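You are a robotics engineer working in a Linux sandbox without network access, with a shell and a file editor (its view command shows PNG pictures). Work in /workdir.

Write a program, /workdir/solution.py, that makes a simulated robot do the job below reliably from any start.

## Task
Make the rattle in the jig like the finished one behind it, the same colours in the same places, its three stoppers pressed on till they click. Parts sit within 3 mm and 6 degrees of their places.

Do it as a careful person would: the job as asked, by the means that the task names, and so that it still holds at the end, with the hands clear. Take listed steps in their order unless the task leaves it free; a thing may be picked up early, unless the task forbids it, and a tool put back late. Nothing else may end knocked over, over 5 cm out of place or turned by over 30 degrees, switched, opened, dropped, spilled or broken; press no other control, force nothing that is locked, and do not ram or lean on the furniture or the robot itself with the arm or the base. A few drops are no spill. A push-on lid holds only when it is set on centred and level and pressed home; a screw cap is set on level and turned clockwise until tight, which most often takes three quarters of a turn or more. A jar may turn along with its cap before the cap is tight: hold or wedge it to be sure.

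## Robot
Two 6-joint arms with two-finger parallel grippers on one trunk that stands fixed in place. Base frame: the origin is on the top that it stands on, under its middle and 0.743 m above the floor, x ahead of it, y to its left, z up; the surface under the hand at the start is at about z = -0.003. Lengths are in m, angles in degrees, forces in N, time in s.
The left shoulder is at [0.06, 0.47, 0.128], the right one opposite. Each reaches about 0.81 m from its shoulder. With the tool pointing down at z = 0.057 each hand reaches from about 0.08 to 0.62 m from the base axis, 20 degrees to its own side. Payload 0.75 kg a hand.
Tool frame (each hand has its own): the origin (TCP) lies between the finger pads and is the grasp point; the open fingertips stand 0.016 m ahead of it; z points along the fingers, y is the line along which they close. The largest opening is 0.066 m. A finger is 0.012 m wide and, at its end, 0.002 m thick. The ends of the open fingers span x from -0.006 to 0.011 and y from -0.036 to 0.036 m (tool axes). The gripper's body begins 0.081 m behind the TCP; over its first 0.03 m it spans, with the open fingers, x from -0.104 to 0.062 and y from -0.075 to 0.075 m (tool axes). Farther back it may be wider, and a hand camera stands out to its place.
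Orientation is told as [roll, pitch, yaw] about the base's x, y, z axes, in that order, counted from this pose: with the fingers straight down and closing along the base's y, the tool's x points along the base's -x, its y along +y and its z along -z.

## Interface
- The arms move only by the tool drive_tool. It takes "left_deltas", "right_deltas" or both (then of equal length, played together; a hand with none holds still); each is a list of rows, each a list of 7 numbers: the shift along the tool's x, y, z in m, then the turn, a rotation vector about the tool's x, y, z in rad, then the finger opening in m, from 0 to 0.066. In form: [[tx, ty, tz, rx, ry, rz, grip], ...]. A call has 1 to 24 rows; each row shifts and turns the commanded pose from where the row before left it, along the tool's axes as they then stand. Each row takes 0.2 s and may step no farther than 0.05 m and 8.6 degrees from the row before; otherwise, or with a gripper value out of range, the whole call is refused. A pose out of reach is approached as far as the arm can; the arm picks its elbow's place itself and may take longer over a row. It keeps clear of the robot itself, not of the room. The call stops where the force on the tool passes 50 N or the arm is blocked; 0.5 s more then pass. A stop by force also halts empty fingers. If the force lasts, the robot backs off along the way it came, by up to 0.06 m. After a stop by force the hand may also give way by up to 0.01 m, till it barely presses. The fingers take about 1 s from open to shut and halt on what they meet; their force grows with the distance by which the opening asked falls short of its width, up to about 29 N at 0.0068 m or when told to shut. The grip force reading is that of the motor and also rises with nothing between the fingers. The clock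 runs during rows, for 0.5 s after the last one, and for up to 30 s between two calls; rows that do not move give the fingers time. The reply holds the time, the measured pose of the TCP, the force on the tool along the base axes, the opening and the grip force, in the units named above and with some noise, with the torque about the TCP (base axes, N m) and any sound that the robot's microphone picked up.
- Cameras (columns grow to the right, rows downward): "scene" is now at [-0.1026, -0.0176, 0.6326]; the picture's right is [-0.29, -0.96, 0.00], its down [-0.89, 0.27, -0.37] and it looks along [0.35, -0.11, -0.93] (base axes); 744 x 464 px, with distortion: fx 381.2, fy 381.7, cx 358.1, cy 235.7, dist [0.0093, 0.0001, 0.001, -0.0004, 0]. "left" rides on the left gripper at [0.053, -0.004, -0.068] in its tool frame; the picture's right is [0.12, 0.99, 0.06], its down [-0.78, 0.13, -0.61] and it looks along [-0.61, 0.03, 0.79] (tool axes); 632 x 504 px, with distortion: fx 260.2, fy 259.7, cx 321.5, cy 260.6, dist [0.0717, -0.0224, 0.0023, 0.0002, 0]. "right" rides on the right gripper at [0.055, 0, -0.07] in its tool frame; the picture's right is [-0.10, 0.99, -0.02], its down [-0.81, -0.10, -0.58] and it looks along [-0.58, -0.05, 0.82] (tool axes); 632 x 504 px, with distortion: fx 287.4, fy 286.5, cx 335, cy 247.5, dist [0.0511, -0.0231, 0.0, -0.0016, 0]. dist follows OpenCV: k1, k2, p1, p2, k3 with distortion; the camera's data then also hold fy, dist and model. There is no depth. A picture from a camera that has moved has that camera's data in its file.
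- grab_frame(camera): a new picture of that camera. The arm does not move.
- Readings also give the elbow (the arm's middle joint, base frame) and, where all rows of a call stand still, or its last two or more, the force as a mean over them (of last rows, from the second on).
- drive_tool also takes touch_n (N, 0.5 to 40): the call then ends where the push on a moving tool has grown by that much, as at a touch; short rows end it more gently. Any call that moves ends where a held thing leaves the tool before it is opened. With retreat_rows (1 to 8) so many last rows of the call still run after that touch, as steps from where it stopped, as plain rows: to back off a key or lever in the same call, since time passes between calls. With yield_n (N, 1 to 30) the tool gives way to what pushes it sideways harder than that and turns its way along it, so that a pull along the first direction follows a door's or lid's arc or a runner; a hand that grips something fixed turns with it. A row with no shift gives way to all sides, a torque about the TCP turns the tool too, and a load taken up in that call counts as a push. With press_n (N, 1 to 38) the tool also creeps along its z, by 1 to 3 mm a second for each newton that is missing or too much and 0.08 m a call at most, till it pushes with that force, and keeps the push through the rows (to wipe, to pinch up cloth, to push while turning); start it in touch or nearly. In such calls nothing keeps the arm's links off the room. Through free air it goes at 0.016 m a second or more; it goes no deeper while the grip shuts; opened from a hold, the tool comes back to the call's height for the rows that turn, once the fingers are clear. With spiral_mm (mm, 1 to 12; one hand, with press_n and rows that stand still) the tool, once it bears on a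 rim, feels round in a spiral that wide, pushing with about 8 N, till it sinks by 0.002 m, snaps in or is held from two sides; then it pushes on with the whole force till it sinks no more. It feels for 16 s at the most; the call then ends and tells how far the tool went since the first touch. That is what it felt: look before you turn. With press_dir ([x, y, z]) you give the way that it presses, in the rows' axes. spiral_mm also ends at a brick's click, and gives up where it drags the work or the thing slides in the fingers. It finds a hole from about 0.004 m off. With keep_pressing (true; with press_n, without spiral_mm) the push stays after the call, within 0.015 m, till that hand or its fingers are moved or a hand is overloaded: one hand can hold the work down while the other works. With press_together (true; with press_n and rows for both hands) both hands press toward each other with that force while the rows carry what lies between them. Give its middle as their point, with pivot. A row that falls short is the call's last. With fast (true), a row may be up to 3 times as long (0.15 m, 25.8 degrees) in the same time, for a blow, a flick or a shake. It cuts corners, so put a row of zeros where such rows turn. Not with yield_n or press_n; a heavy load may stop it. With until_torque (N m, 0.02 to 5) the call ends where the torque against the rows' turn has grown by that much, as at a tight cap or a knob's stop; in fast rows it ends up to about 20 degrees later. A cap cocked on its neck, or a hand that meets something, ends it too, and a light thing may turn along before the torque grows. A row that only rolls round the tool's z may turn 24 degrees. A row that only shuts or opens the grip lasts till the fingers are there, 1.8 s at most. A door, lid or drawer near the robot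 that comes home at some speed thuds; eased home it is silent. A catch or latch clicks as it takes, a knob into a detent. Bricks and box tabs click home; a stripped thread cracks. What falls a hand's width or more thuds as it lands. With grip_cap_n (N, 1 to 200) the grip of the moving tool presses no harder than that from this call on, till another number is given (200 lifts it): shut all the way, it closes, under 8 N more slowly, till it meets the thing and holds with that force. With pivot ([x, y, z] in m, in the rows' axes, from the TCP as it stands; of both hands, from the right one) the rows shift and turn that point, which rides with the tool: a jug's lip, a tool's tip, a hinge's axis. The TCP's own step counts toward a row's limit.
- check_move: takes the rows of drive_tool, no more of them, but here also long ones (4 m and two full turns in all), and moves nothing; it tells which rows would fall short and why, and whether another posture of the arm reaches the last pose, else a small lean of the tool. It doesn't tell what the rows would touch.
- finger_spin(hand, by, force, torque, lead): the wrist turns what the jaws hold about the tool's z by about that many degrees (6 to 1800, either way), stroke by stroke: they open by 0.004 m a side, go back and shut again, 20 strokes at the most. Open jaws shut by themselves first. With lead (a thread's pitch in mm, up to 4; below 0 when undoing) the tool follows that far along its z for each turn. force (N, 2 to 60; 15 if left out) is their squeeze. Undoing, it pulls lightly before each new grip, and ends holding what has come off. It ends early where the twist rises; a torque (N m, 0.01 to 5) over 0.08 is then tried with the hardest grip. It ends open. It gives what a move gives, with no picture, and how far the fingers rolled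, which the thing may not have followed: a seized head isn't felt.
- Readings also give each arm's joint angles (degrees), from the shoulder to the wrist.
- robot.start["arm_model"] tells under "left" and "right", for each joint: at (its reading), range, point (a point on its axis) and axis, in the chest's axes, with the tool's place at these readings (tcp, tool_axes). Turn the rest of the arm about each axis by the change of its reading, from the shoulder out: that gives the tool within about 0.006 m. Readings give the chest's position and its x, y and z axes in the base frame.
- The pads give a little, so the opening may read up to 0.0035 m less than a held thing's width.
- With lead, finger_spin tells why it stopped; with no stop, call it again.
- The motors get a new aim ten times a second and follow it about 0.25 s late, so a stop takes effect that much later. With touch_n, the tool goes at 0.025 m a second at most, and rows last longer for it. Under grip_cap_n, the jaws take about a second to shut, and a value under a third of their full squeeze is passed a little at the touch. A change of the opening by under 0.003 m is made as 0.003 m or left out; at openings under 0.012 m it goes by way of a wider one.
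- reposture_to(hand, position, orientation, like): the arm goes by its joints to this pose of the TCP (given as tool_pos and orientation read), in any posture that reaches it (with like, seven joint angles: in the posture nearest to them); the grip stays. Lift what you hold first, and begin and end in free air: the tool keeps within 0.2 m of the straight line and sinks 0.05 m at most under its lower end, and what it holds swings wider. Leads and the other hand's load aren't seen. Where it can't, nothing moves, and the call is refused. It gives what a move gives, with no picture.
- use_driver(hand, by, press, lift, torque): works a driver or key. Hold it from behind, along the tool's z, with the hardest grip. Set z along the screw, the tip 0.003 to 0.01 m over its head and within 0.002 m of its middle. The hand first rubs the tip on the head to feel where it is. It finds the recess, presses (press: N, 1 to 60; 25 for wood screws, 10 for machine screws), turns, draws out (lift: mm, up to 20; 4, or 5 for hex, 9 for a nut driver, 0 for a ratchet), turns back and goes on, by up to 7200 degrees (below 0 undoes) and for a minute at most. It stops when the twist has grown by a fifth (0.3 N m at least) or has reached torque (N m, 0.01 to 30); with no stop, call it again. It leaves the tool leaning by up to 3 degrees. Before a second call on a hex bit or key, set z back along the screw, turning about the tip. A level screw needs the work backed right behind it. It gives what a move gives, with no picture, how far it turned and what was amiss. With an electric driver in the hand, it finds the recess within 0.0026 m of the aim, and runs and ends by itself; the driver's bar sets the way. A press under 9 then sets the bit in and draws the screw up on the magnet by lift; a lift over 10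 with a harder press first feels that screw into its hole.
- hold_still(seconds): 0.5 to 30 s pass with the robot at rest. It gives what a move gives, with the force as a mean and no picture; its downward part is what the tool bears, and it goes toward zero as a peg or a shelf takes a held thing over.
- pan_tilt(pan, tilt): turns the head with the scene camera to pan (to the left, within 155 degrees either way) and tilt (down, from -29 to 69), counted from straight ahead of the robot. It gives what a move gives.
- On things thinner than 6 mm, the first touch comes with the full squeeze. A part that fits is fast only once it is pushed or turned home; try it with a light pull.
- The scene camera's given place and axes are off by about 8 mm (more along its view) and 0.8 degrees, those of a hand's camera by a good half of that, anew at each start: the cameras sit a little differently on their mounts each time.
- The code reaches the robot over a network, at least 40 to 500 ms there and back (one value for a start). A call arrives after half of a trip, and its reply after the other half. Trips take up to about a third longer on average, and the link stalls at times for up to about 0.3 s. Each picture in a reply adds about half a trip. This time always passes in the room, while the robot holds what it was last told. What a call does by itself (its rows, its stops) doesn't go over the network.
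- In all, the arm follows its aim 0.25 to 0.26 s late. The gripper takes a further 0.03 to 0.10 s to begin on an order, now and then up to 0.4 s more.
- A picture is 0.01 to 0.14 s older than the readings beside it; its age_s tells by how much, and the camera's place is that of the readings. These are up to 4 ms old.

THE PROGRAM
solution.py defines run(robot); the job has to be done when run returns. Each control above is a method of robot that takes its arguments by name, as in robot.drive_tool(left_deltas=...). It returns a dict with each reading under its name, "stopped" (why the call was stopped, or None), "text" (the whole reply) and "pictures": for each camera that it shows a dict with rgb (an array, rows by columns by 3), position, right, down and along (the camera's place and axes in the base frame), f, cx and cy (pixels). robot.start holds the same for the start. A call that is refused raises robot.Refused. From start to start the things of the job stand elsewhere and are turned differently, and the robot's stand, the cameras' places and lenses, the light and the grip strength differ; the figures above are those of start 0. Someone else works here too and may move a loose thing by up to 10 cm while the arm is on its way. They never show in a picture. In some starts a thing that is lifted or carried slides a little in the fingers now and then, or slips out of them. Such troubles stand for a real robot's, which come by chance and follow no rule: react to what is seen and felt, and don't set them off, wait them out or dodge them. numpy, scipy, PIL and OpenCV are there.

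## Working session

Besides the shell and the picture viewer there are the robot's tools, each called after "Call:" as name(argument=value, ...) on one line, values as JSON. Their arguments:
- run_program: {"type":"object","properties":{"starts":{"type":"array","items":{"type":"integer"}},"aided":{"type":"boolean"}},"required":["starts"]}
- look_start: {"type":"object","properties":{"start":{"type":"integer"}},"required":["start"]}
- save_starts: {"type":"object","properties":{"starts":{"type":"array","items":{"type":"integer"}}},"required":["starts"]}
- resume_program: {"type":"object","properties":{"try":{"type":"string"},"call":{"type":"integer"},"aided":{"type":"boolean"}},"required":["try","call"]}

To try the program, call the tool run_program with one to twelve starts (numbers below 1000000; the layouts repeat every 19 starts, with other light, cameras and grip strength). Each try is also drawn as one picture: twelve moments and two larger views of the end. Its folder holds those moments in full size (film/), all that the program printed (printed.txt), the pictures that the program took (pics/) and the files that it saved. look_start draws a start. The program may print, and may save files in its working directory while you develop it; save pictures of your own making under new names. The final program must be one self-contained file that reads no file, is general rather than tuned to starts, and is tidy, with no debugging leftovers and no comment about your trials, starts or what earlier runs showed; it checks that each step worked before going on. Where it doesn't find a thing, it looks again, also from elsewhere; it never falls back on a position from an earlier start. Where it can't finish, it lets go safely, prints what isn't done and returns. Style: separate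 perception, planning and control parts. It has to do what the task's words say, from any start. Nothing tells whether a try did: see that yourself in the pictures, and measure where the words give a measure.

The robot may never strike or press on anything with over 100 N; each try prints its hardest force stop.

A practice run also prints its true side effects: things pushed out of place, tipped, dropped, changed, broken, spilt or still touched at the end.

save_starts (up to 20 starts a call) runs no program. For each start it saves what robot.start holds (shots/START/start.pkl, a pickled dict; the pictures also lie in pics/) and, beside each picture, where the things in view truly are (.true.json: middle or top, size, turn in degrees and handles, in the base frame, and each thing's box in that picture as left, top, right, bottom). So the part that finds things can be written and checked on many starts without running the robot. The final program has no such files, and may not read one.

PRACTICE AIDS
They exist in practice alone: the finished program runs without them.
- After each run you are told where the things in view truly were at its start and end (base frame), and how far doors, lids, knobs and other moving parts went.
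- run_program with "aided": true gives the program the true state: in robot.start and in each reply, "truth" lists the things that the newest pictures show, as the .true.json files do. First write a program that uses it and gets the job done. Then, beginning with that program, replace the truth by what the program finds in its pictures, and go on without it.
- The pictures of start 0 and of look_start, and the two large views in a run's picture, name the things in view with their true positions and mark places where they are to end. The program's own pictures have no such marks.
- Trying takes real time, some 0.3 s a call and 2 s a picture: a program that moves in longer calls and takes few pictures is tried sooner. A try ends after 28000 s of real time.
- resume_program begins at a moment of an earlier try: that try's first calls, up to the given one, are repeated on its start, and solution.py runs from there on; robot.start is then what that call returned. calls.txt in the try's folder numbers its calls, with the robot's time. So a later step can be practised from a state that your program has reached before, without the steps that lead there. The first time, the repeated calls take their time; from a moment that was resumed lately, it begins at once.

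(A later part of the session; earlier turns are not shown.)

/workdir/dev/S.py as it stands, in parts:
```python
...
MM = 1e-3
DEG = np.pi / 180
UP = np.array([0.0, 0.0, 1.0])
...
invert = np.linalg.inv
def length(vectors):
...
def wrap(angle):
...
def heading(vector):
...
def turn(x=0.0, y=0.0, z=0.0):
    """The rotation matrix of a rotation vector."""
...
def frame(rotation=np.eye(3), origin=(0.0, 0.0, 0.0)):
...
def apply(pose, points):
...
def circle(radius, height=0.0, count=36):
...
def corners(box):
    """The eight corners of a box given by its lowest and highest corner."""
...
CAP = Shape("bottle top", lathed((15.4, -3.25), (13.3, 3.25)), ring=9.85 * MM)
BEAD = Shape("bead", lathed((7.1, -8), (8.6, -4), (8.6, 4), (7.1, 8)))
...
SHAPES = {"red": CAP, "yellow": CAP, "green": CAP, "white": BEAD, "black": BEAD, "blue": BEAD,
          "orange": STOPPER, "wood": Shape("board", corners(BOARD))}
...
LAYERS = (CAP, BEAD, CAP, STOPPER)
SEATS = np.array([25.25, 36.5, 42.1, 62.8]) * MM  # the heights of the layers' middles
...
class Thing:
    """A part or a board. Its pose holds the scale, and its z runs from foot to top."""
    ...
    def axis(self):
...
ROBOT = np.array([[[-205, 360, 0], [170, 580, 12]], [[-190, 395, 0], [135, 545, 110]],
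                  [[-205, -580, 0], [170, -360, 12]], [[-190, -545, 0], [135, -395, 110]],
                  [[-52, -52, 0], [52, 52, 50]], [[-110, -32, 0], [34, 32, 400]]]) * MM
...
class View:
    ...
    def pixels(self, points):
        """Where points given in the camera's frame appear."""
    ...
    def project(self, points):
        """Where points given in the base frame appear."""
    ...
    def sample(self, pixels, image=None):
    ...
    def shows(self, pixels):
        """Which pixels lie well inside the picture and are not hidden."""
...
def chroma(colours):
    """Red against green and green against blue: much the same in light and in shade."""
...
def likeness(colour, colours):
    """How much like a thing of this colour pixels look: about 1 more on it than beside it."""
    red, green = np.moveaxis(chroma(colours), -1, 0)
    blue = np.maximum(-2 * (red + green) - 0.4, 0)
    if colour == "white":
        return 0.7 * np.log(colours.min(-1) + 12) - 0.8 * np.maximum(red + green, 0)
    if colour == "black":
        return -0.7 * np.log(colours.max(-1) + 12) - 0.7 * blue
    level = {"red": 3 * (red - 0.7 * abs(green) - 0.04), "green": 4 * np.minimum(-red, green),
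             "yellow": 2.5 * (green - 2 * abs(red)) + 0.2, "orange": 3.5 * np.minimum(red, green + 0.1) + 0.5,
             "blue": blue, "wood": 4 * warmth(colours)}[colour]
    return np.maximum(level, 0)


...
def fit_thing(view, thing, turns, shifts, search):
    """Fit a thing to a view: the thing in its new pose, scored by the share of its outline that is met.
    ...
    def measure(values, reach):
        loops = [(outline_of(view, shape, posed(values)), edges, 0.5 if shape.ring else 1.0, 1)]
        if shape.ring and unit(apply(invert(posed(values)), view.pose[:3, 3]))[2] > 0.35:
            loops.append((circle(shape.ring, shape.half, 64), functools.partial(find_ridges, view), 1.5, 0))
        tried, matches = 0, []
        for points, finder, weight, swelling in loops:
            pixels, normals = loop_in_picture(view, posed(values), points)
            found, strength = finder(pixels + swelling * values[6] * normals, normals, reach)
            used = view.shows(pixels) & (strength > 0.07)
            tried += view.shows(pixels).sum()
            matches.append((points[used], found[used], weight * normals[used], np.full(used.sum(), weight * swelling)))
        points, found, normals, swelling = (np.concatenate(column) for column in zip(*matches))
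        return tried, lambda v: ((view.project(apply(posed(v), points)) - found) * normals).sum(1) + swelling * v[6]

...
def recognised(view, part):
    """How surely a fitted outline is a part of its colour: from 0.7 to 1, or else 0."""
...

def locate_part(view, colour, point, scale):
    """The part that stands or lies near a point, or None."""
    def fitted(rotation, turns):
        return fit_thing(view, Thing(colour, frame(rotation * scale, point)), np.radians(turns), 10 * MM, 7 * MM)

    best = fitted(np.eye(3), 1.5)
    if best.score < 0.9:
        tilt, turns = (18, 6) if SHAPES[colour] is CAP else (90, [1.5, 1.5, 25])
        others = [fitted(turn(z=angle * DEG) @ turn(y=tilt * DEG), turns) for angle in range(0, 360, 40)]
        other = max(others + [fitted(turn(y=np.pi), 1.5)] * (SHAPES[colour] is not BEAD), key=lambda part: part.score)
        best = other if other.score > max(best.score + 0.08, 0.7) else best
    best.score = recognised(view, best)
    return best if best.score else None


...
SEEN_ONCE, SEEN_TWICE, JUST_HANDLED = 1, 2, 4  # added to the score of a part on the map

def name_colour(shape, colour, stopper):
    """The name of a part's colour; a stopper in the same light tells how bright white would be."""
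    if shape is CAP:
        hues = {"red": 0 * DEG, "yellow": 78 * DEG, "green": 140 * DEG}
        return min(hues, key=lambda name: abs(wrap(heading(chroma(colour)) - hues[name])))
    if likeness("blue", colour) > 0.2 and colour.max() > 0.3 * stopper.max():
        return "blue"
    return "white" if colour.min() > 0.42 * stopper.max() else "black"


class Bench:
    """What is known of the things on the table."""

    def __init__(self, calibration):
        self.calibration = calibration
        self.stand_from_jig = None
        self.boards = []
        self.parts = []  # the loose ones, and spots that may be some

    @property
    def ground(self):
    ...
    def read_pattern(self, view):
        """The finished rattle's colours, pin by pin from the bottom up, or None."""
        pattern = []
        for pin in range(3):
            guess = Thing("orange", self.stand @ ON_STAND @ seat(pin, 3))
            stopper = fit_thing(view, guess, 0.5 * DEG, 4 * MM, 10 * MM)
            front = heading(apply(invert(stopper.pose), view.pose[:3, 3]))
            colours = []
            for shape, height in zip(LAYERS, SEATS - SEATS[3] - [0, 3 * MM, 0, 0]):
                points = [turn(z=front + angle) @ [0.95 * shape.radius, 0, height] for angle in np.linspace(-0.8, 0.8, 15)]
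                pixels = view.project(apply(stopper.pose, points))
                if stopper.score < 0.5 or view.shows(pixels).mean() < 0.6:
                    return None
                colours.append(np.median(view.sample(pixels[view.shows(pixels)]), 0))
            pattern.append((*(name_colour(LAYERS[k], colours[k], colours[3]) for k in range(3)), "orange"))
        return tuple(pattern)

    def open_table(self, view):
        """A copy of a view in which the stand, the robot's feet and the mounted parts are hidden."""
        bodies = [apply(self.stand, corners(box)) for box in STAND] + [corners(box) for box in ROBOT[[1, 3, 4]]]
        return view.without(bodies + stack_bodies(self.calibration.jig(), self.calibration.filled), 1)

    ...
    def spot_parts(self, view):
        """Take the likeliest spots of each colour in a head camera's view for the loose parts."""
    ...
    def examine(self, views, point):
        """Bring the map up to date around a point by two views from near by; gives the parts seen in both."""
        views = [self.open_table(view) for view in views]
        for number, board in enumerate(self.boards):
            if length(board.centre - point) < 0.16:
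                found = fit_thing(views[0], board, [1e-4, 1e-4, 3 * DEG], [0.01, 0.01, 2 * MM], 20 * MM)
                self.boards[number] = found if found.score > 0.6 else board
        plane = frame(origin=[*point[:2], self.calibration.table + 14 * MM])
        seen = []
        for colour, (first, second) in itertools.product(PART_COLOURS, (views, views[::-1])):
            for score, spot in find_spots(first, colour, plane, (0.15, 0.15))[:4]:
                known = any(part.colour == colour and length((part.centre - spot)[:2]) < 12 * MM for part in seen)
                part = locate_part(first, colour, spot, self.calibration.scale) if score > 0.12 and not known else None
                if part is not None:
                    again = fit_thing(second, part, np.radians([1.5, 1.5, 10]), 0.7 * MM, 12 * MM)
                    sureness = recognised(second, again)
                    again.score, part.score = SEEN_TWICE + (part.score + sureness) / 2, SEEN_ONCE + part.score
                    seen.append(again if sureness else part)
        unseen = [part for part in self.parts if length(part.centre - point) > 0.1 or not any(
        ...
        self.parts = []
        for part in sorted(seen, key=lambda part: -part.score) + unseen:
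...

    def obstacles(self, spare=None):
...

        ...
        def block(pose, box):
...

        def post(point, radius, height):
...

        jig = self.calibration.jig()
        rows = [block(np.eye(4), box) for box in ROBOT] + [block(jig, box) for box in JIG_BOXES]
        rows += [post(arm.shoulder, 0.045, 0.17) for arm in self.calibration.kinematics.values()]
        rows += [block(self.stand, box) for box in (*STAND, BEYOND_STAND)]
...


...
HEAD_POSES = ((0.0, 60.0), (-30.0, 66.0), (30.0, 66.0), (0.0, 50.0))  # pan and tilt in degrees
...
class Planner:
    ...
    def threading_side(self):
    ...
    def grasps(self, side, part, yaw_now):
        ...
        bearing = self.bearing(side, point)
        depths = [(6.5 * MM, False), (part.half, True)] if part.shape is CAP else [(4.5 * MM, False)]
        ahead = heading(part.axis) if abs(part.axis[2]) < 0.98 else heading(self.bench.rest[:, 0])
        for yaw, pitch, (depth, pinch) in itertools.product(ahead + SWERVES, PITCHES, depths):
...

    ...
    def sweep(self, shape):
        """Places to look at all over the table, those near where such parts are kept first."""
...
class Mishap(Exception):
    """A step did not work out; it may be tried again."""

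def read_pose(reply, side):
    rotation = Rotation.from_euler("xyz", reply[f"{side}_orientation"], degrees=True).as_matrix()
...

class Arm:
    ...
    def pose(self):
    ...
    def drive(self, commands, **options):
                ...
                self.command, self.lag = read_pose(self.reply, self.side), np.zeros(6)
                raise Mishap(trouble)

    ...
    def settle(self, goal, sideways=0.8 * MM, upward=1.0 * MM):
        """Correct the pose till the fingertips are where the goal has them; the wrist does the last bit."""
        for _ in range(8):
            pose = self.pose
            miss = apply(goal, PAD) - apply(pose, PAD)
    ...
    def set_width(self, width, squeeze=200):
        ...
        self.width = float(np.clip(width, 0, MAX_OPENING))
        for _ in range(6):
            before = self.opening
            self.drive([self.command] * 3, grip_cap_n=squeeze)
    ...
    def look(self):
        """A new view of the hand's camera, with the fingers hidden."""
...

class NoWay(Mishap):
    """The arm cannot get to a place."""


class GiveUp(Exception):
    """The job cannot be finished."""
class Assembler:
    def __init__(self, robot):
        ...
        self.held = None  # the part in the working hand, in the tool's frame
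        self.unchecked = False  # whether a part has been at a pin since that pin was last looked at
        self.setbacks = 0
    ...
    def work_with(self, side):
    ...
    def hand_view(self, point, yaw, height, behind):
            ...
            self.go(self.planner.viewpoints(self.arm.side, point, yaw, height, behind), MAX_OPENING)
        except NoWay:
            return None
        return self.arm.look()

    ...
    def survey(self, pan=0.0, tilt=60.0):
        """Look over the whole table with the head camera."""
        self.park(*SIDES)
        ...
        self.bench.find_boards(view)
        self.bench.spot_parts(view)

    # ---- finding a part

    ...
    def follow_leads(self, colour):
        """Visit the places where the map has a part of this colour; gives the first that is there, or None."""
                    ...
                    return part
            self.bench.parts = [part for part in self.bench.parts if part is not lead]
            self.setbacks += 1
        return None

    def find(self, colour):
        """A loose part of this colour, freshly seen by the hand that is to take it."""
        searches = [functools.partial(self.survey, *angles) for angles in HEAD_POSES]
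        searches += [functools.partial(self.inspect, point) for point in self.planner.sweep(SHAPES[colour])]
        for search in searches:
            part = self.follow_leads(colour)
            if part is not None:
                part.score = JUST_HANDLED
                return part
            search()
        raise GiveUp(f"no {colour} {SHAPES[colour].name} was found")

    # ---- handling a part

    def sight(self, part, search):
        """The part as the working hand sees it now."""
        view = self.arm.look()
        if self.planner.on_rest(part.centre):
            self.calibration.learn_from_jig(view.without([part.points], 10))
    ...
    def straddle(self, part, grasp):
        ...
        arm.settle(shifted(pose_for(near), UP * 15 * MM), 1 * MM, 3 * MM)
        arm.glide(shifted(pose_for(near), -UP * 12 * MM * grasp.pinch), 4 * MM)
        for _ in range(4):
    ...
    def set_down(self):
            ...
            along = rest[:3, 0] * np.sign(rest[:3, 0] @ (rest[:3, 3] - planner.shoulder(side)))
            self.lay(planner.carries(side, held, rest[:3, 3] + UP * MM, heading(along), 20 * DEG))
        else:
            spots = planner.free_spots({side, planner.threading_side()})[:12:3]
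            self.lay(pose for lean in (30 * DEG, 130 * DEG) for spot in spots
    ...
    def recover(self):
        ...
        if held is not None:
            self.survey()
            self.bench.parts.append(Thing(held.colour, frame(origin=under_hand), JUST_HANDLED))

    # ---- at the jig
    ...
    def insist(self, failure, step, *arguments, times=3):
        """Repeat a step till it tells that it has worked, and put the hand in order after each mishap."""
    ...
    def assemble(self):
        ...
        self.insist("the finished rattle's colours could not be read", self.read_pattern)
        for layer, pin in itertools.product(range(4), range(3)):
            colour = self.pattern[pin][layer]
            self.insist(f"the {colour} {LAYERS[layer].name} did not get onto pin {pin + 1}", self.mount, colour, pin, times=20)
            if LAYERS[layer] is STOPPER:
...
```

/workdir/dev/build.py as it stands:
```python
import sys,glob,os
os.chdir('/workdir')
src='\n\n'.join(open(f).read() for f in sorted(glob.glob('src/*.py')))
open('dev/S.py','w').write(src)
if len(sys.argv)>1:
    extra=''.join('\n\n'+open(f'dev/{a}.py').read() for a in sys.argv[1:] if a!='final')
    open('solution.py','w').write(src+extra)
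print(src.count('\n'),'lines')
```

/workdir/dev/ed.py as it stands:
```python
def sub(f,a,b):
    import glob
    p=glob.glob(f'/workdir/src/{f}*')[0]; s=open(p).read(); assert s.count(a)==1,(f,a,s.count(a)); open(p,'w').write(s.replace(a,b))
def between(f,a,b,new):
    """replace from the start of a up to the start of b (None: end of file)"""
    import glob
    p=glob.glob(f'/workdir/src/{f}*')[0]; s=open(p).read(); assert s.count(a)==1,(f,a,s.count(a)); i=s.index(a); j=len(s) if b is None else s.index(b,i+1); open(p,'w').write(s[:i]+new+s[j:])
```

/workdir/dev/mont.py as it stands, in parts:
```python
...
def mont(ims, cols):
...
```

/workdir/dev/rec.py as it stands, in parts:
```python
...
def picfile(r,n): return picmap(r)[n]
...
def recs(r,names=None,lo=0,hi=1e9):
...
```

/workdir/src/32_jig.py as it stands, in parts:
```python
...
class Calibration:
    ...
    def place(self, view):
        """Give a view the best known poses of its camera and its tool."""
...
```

View /workdir/dev/v.png

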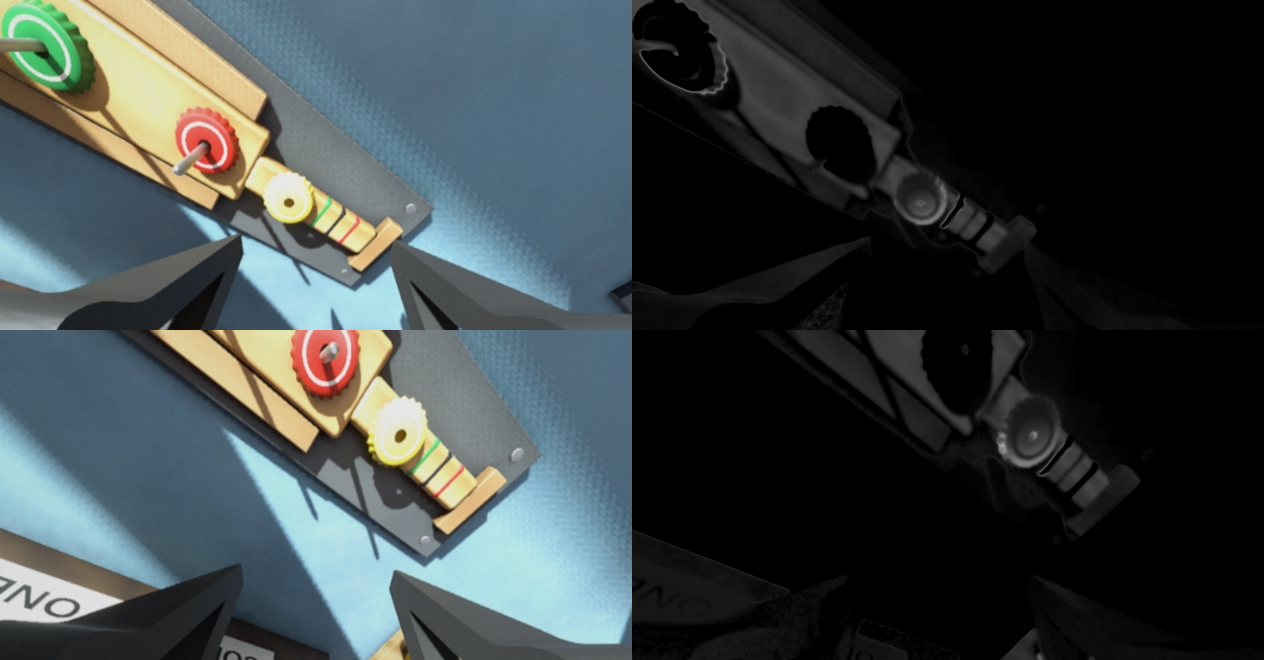

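```bash
cd /workdir/dev; cat > t25.py <<'E'
from rec import *
import sys,glob
np.set_printoptions(linewidth=200,precision=2,suppress=True)
im=cv2.imread(picfile('20:4',532))[...,::-1]
print([tuple(int(c) for c in im[y,x]) for x,y in((395,90),(402,80),(388,118),(380,128),(372,120),(375,70),(440,130),(300,40))])
ims=[]
for d in sorted(sum((glob.glob(f'../runs/{int(a):03d}_*') for a in sys.argv[1:]),[])):
  r=d[8:11]+':'+d.split('start')[1]
  es=[e for e in recs(r,['fit_thing'],0,60) if 'read_pattern' in e['ctx']]
  for k,e in enumerate(es[:3]):
    view,stopper=e['args'][0],e['out']
    front = heading(apply(invert(stopper.pose), view.pose[:3, 3])); out=[]
    c=view.project(apply(stopper.pose,[0,0,-.02])); M=np.array([[2,0,100-2*c[0]],[0,2,130-2*c[1]]])
    im=cv2.warpAffine(view.rgb.astype(np.uint8)[...,::-1],M,(200,260),flags=cv2.INTER_CUBIC)
    for shape, height in zip(LAYERS, SEATS - SEATS[3] - [0, 3 * MM, 0, 0]):
        px=view.project(apply(stopper.pose,[turn(z=front + angle) @ [0.95 * shape.radius, 0, height] for angle in np.linspace(-0.8, 0.8, 15)]))
        col=np.median(view.sample(px),0); ch=chroma(view.sample(px)).mean(0)
        out.append(f'{col.astype(int)}'+(f'{heading(ch)*57.3:.0f}/{length(ch):.2f}' if shape is CAP else ''))
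        for p in px[::2]: cv2.circle(im,tuple(np.round(M@[*p,1]).astype(int)),1,(255,0,255),-1)
    if r in('020:4','020:0','020:5'): print(r,*out); ims.append(im)
cv2.imwrite('v.png',mont(ims,9))
E
python3 t25.py 20
```

```text
[(229, 230, 219), (229, 230, 231), (230, 230, 170), (219, 213, 110), (196, 183, 57), (231, 229, 164), (229, 216, 146), (220, 77, 61)]
020:0 [112  39  36]3/0.45 [126 125 112] [172 154  51]82/0.48 [161  89  36]
020:0 [32 65 37]141/0.38 [19 21 20] [119  44  44]3/0.39 [149  82  36]
020:0 [116  99  28]80/0.46 [23 40 70] [45 85 54]142/0.35 [155  82  33]
020:4 [227 111 109]1/0.29 [224 225 229] [224 225 224]88/0.04 [226 215 164]
020:4 [ 98 219 130]144/0.34 [58 56 56] [225 133 133]1/0.29 [226 209 153]
020:4 [222 222 126]80/0.28 [ 62 113 200] [ 84 198 116]145/0.32 [223 168  91]
020:5 [119  38  36]-2/0.37 [174 164 154] [199 161  64]77/0.40 [204 116  64]
020:5 [51 92 59]139/0.33 [41 38 37] [156  55  64]-5/0.43 [204 113  61]
020:5 [189 154  52]76/0.41 [ 46  70 115] [ 61 122  71]141/0.33 [211 118  59]
```

View /workdir/dev/v.png

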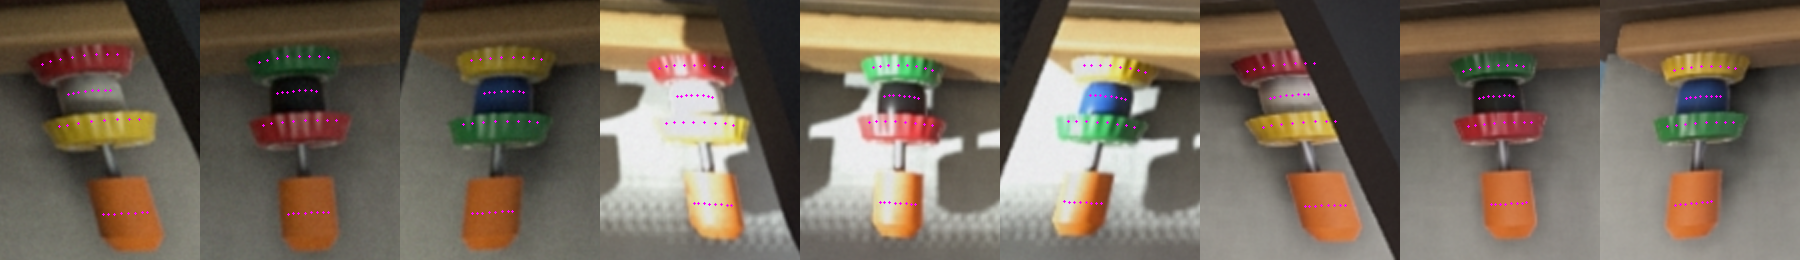

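```bash
cd /workdir && python3 - <<'E'
import sys; sys.path.insert(0,'dev')
from ed import *
# colours
sub('34','''    level = {"red"''','''    bleached = np.clip((colours[..., :2].min(-1) - 195) / 80, 0, 0.4)
    level = {"red"''')
sub('34','''"yellow": 2.5 * (green - 2 * abs(red)) + 0.2, "orange": 3.5 * np.minimum(red, green + 0.1) + 0.5,
             "blue": blue, "wood"''','''"yellow": 2.5 * (green - 2 * abs(red)) + 0.2 + bleached, "blue": blue,
             "orange": 3.5 * np.minimum(red, green + 0.1) + 0.5, "wood"''')
between('36','def name_colour','class Bench','''def name_colour(shape, colours, stopper):
    """The name of a part's colour, by samples of it; a stopper in the same light tells how bright white would be."""
    if shape is CAP:
        hues, tints = {"red": 0 * DEG, "yellow": 78 * DEG, "green": 140 * DEG}, chroma(colours)
        return min(hues, key=lambda name: abs(wrap(heading(length(tints) @ tints) - hues[name])))
    colour, bright = np.percentile(colours, 40, 0), np.median(stopper, 0).max()
    if likeness("blue", colour) > 0.2 and colour.max() > 0.3 * bright:
        return "blue"
    return "white" if colour.min() > 0.45 * bright else "black"


''')
sub('36','np.linspace(-0.8, 0.8, 15)]','np.linspace(-1.1, 1.1, 21)]')
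sub('36','colours.append(np.median(view.sample(pixels[view.shows(pixels)]), 0))','colours.append(view.sample(pixels[view.shows(pixels)]))')
sub('34','circle(shape.ring, shape.half, 64), functools.partial(find_ridges, view), 1.5, 0)','circle(shape.ring, shape.half, 32), functools.partial(find_ridges, view), 2.0, 0)')
between('34','def locate_part',None,'''def locate_part(view, colour, point, scale, fallen):
    """The part that stands or lies near a point, or None. Only one that may have fallen is tried upside down."""
    def fitted(rotation, turns):
        return fit_thing(view, Thing(colour, frame(rotation * scale, point)), np.radians(turns), 10 * MM, 7 * MM)

    best = fitted(np.eye(3), 1.5)
    if best.score < 0.9:
        tilt, turns = (18, 6) if SHAPES[colour] is CAP else (90, [1.5, 1.5, 25])
        others = [(fitted(turn(z=angle * DEG) @ turn(y=tilt * DEG), turns), 0.08) for angle in range(0, 360, 40)]
        if fallen and SHAPES[colour] is not BEAD:
            others.append((fitted(turn(y=np.pi), 1.5), 0.16 if SHAPES[colour].ring else 0.08))
        other, handicap = max(others, key=lambda entry: entry[0].score - entry[1])
        best = other if other.score > max(best.score + handicap, 0.7) else best
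    best.score = recognised(view, best)
    return best if best.score else None
''')
sub('36','''        self.parts = []  # the loose ones, and spots that may be some
''','''        self.parts = []  # the loose ones, and spots that may be some
        self.missing = None  # the colour of a part that is not where it should be
''')
sub('36','''                part = locate_part(first, colour, spot, self.calibration.scale) if score > 0.12 and not known else None
                if part is not None:
''','''                if known or score < 0.12:
                    continue
                part = locate_part(first, colour, spot, self.calibration.scale, colour == self.missing)
                if part is not None:
''')
sub('36','[corners(box) for box in ROBOT[[1, 3, 4]]]','[corners(box) for box in ROBOT[:5]]')
sub('36','rows = [block(np.eye(4), box) for box in ROBOT]','rows = [block(np.eye(4), box) for box in ROBOT]') 
sub('60','''        except NoWay:
            return None
        return self.arm.look()''','''        except NoWay:
            return None
        return self.arm.look()''')
between('60','    def find(self, colour)','    # ---- handling a part','''    def find(self, colour):
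        """A loose part of this colour, with the hand that is to take it at work."""
        if self.passed is not None:
            part, self.passed = self.passed, None
            self.work_with(self.planner.threading_side())
            return part
        searches = [functools.partial(self.survey, *angles) for angles in HEAD_POSES]
        searches += [functools.partial(self.inspect, point) for point in self.planner.sweep(SHAPES[colour])]
        for search in searches:
            part = self.follow_leads(colour)
            if part is not None:
                part.score = JUST_HANDLED
                return part
            self.bench.missing = colour
            search()
        raise GiveUp(f"no {colour} {SHAPES[colour].name} was found")

''')
sub('60','''        self.unchecked = False  #''','''        self.passed = None  # a part that has just been laid on the handle
        self.unchecked = False  #''')
sub('60','''heading(along), 20 * DEG))
''','''heading(along), 20 * DEG))
            self.passed = self.bench.parts[-1]
''')
sub('60','''            self.bench.parts = [part for part in self.bench.parts if part is not lead]
''','''            lead.score -= 0.4
            self.bench.parts = [part for part in self.bench.parts if part is not lead] + [lead] * int(lead.score > 3)
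''')
sub('60','''        for _ in range(6):
            leads''','''        for _ in range(8):
            leads''')
sub('60','''        for layer, pin in itertools.product(range(4), range(3)):
            colour = self.pattern[pin][layer]
''','''        self.insist("the table could not be looked over", self.survey)
        for layer, pin in itertools.product(range(4), range(3)):
            colour, self.bench.missing = self.pattern[pin][layer], None
''')
sub('60','''        """Look over the whole table with the head camera."""''','''        """Look over the whole table with the head camera; tells whether parts may lie on it."""''')
sub('60','''        self.bench.spot_parts(view)
''','''        self.bench.spot_parts(view)
        return bool(self.bench.parts)
''')
sub('60','''            self.survey()
            self.bench.parts.append''','''            self.survey()
            self.bench.missing = held.colour
            self.bench.parts.append''')
sub('60','''class NoWay(Mishap):
    """The arm cannot get to a place."""


''','')
sub('50','''def read_pose''','''class NoWay(Mishap):
    """The arm cannot get to a place."""


def read_pose''')
sub('50','raise Mishap(trouble)','raise (Mishap if self.reply["stopped"] else NoWay)(trouble)')
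sub('36','rows += [post(arm.shoulder, 0.045, 0.17) for arm','rows += [post(arm.shoulder, 0.075, 0.17) for arm')
E
python3 dev/build.py; cat dev/t14.py
```

```text
1726 lines
# dry-run the planner on the true layouts (optionally perturbed)
from vis import *
import pickle,sys,time
np.set_printoptions(linewidth=200,suppress=True,precision=0)
lay=pickle.load(open('layouts.pkl','rb'))
def setup(n,rng=None):
    L=lay[n]; st=pickle.load(open(f'../shots/{n}/start.pkl','rb')); g=lambda nm:[t for t in L if t['name']==nm][0]
    kin={s:Kinematics(st['arm_model'][s],st['chest position']) for s in SIDES}
    cal=Calibration(kin,{s:invert(rp(st,s))@View(s,st['pictures'][s]).nominal for s in SIDES}); b=Bench(cal); P=Planner(b)
    k=g('rattle stick'); s=k['size'][0]/.27; z=g('bead board')['foot_top_z'][0]; cal.state[30:35]=*k['centre'][:2],z,k['yaw']*DEG,s
    b.stand_from_jig=frame(origin=apply(invert(b.ground),g('finished rattle')['centre'])*[1,1,0])
    for t in L:
        c='orange' if t['name']=='stopper' else t['name'].split()[0]
        if 'board' in t['name']: b.boards.append(Thing('wood',frame(turn(z=t['yaw']*DEG)*s,[*t['centre'][:2],z])))
        elif c in PART_COLOURS:
            h=min([8,18.1,20,24.3] if SHAPES[c] is not CAP else [24.3],key=lambda h:abs(z+h*s*MM-t['centre'][2]))
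            b.parts.append(Thing(c,frame(turn(z=t['yaw']*DEG)@turn(x=t.get('tilt',0)*DEG)*s,[*t['centre'][:2],z+h*s*MM]),2.5))
    return cal,b,P
for n in map(int,sys.argv[1:]):
    cal,b,P=setup(n); th=P.threading_side(); t0=time.time(); at={s:next(P.parkings(s)) for s in SIDES}; msg=[]
    def go(side,poses,w,tag):
        for k,pose in enumerate(itertools.islice(poses,8)):
            path=P.route(side,at[side],pose,w)
            if path: 
                at[side]=pose; tl=np.degrees(np.arccos(min(1,-pose[2,2])))
                if k or (tl>1 and 'view' not in tag): msg.append(f'{tag}:k{k},t{tl:.0f}')
                return pose
        msg.append(f'**{tag}**')
    order=[('red','green','yellow'),('white','black','blue'),('yellow','red','green'),('orange',)*3]
    for layer,pin in itertools.product(range(4),range(3)):
        c=order[layer][pin]; part=[p for p in b.parts if p.colour==c][0]
        for it in range(3):
            side=P.side_for(part.centre); br=P.bearing(side,part.centre); tag=f'{c[:3]}{layer}{side[0]}'
            for a in (.04,-.04): go(side,P.viewpoints(side,part.centre+turn(z=br)@[0,a,0],br,.135,.02),.066,tag+'view')
            G=P.grasps(side,part,facing(at[side]))[:16:2]
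            if G and G[0].pinch: msg.append('PINCH')
            pose=go(side,[shifted(g.pose,UP*.022) for g in G],.066,tag+'grasp'); b.parts.remove(part)
            if pose is None: break
            held=part.seen_in(invert(shifted(pose,-UP*.022)))
            if held.shape is BEAD and held.axis[2]>0: held.pose=held.pose@frame(turn(y=np.pi))
            if side==th and held.axis[2]<-np.cos(26*DEG):
                go(side,P.carries(side,held,apply(cal.jig(),[PIN_X[pin],.008,PIN_TOP])+UP*.018,heading(cal.jig()[:,1]),4*DEG),.03,tag+'thread'); go(side,P.parkings(side),.04,'park'); break
            rest=b.rest
            if held.shape is CAP: poses=P.carries(side,held,rest[:3,3]+UP*MM,heading(rest[:3,0]*np.sign(rest[:3,0]@(rest[:3,3]-P.shoulder(side)))),20*DEG)
            else: poses=(p for lean in (30*DEG,130*DEG) for spot in P.free_spots({side,th})[:12:3] for p in P.carries(side,held,spot,P.bearing(side,spot),lean))
            pose=go(side,(shifted(p,UP*.02) for p in poses),.03,tag+'lay'); go(side,P.parkings(side),.04,'park')
            if pose is None: break
            p=held.seen_in(shifted(pose,-UP*.02))
            if p.axis[2]<.99: msg.append(f'lean{np.degrees(np.arccos(p.axis[2])):.0f}@{p.centre[:2]*1e3}')
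            part=Thing(c,frame(np.eye(3)*cal.scale,[*p.centre[:2],(rest[2,3] if held.shape is CAP else cal.table)+p.half])); b.parts.append(part)
        cal.filled[pin]+=1
    print(n,f'{time.time()-t0:.0f}s',*msg)
```

```bash
cd /workdir && python3 - <<'E'
import sys; sys.path.insert(0,'dev')
from ed import *
sub('60','-UP * 12 * MM * grasp.pinch)','-UP * 8 * MM * grasp.pinch)')
sub('40','''        depths = [(6.5 * MM, False), (part.half, True)] if part.shape is CAP else [(4.5 * MM, False)]
''','''        skirt_down = part.shape is CAP and part.axis[2] > 0
        depths = [(6.5 * MM, False), (part.half, True)] if skirt_down else [(min(4.5 * MM, 0.56 * part.half), False)]
''')
E
python3 dev/build.py dbg; cd dev; (python3 t14.py 0 1 2 3 4 5 6 7 8 9 > /tmp/a.txt 2>&1 &) ; python3 t14.py 10 11 12 13 14 15 16 17 18; sleep 25; cat /tmp/a.txt
```

```text
1727 lines
10 12s red0lgrasp:k0,t8 red0lthread:k0,t8 gre0lgrasp:k0,t8 gre0lthread:k0,t8 yel0lgrasp:k0,t8 yel0lthread:k0,t8 yel2lgrasp:k0,t8 yel2lthread:k0,t8 red2lgrasp:k0,t8 red2lthread:k0,t8 gre2lgrasp:k0,t8 gre2lthread:k0,t8
11 13s
12 13s whi1rgrasp:k0,t15 whi1rthread:k0,t15
13 11s red0rgrasp:k0,t8 red0rthread:k0,t8 gre0rgrasp:k0,t8 gre0rthread:k0,t8 yel0rgrasp:k0,t8 yel0rthread:k0,t8 yel2rgrasp:k0,t8 yel2rthread:k0,t8 red2rgrasp:k0,t8 red2rthread:k0,t8 gre2rgrasp:k0,t8 gre2rthread:k0,t8
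14 13s
15 12s
16 12s red0lgrasp:k0,t22 red0llay:k0,t22 whi1rgrasp:k0,t8 whi1rthread:k0,t8 bla1rgrasp:k0,t34 bla1rlay:k0,t41 lean15@[ 150. -140.] blu1rgrasp:k0,t22 blu1rthread:k0,t22
17 13s
18 13s
0 13s whi1rgrasp:k0,t8 whi1rthread:k0,t8 bla1rgrasp:k0,t15 bla1rthread:k0,t15
1 14s whi1rgrasp:k0,t22 whi1rlay:k0,t38 lean30@[  70. -180.] ora3rgrasp:k0,t8 ora3rthread:k0,t8
2 13s
3 13s
4 12s whi1rgrasp:k0,t8 whi1rthread:k0,t8
5 12s red0llay:k0,t8 gre0llay:k0,t8 yel0llay:k0,t8 yel2llay:k0,t8 red2llay:k0,t8 gre2llay:k0,t8
6 14s bla1rgrasp:k0,t8 bla1rthread:k0,t8 ora3rgrasp:k0,t8 ora3rthread:k0,t8
7 11s yel0lgrasp:k0,t22 yel0llay:k0,t22
8 12s bla1rgrasp:k0,t15 bla1rthread:k0,t15
9 12s
```

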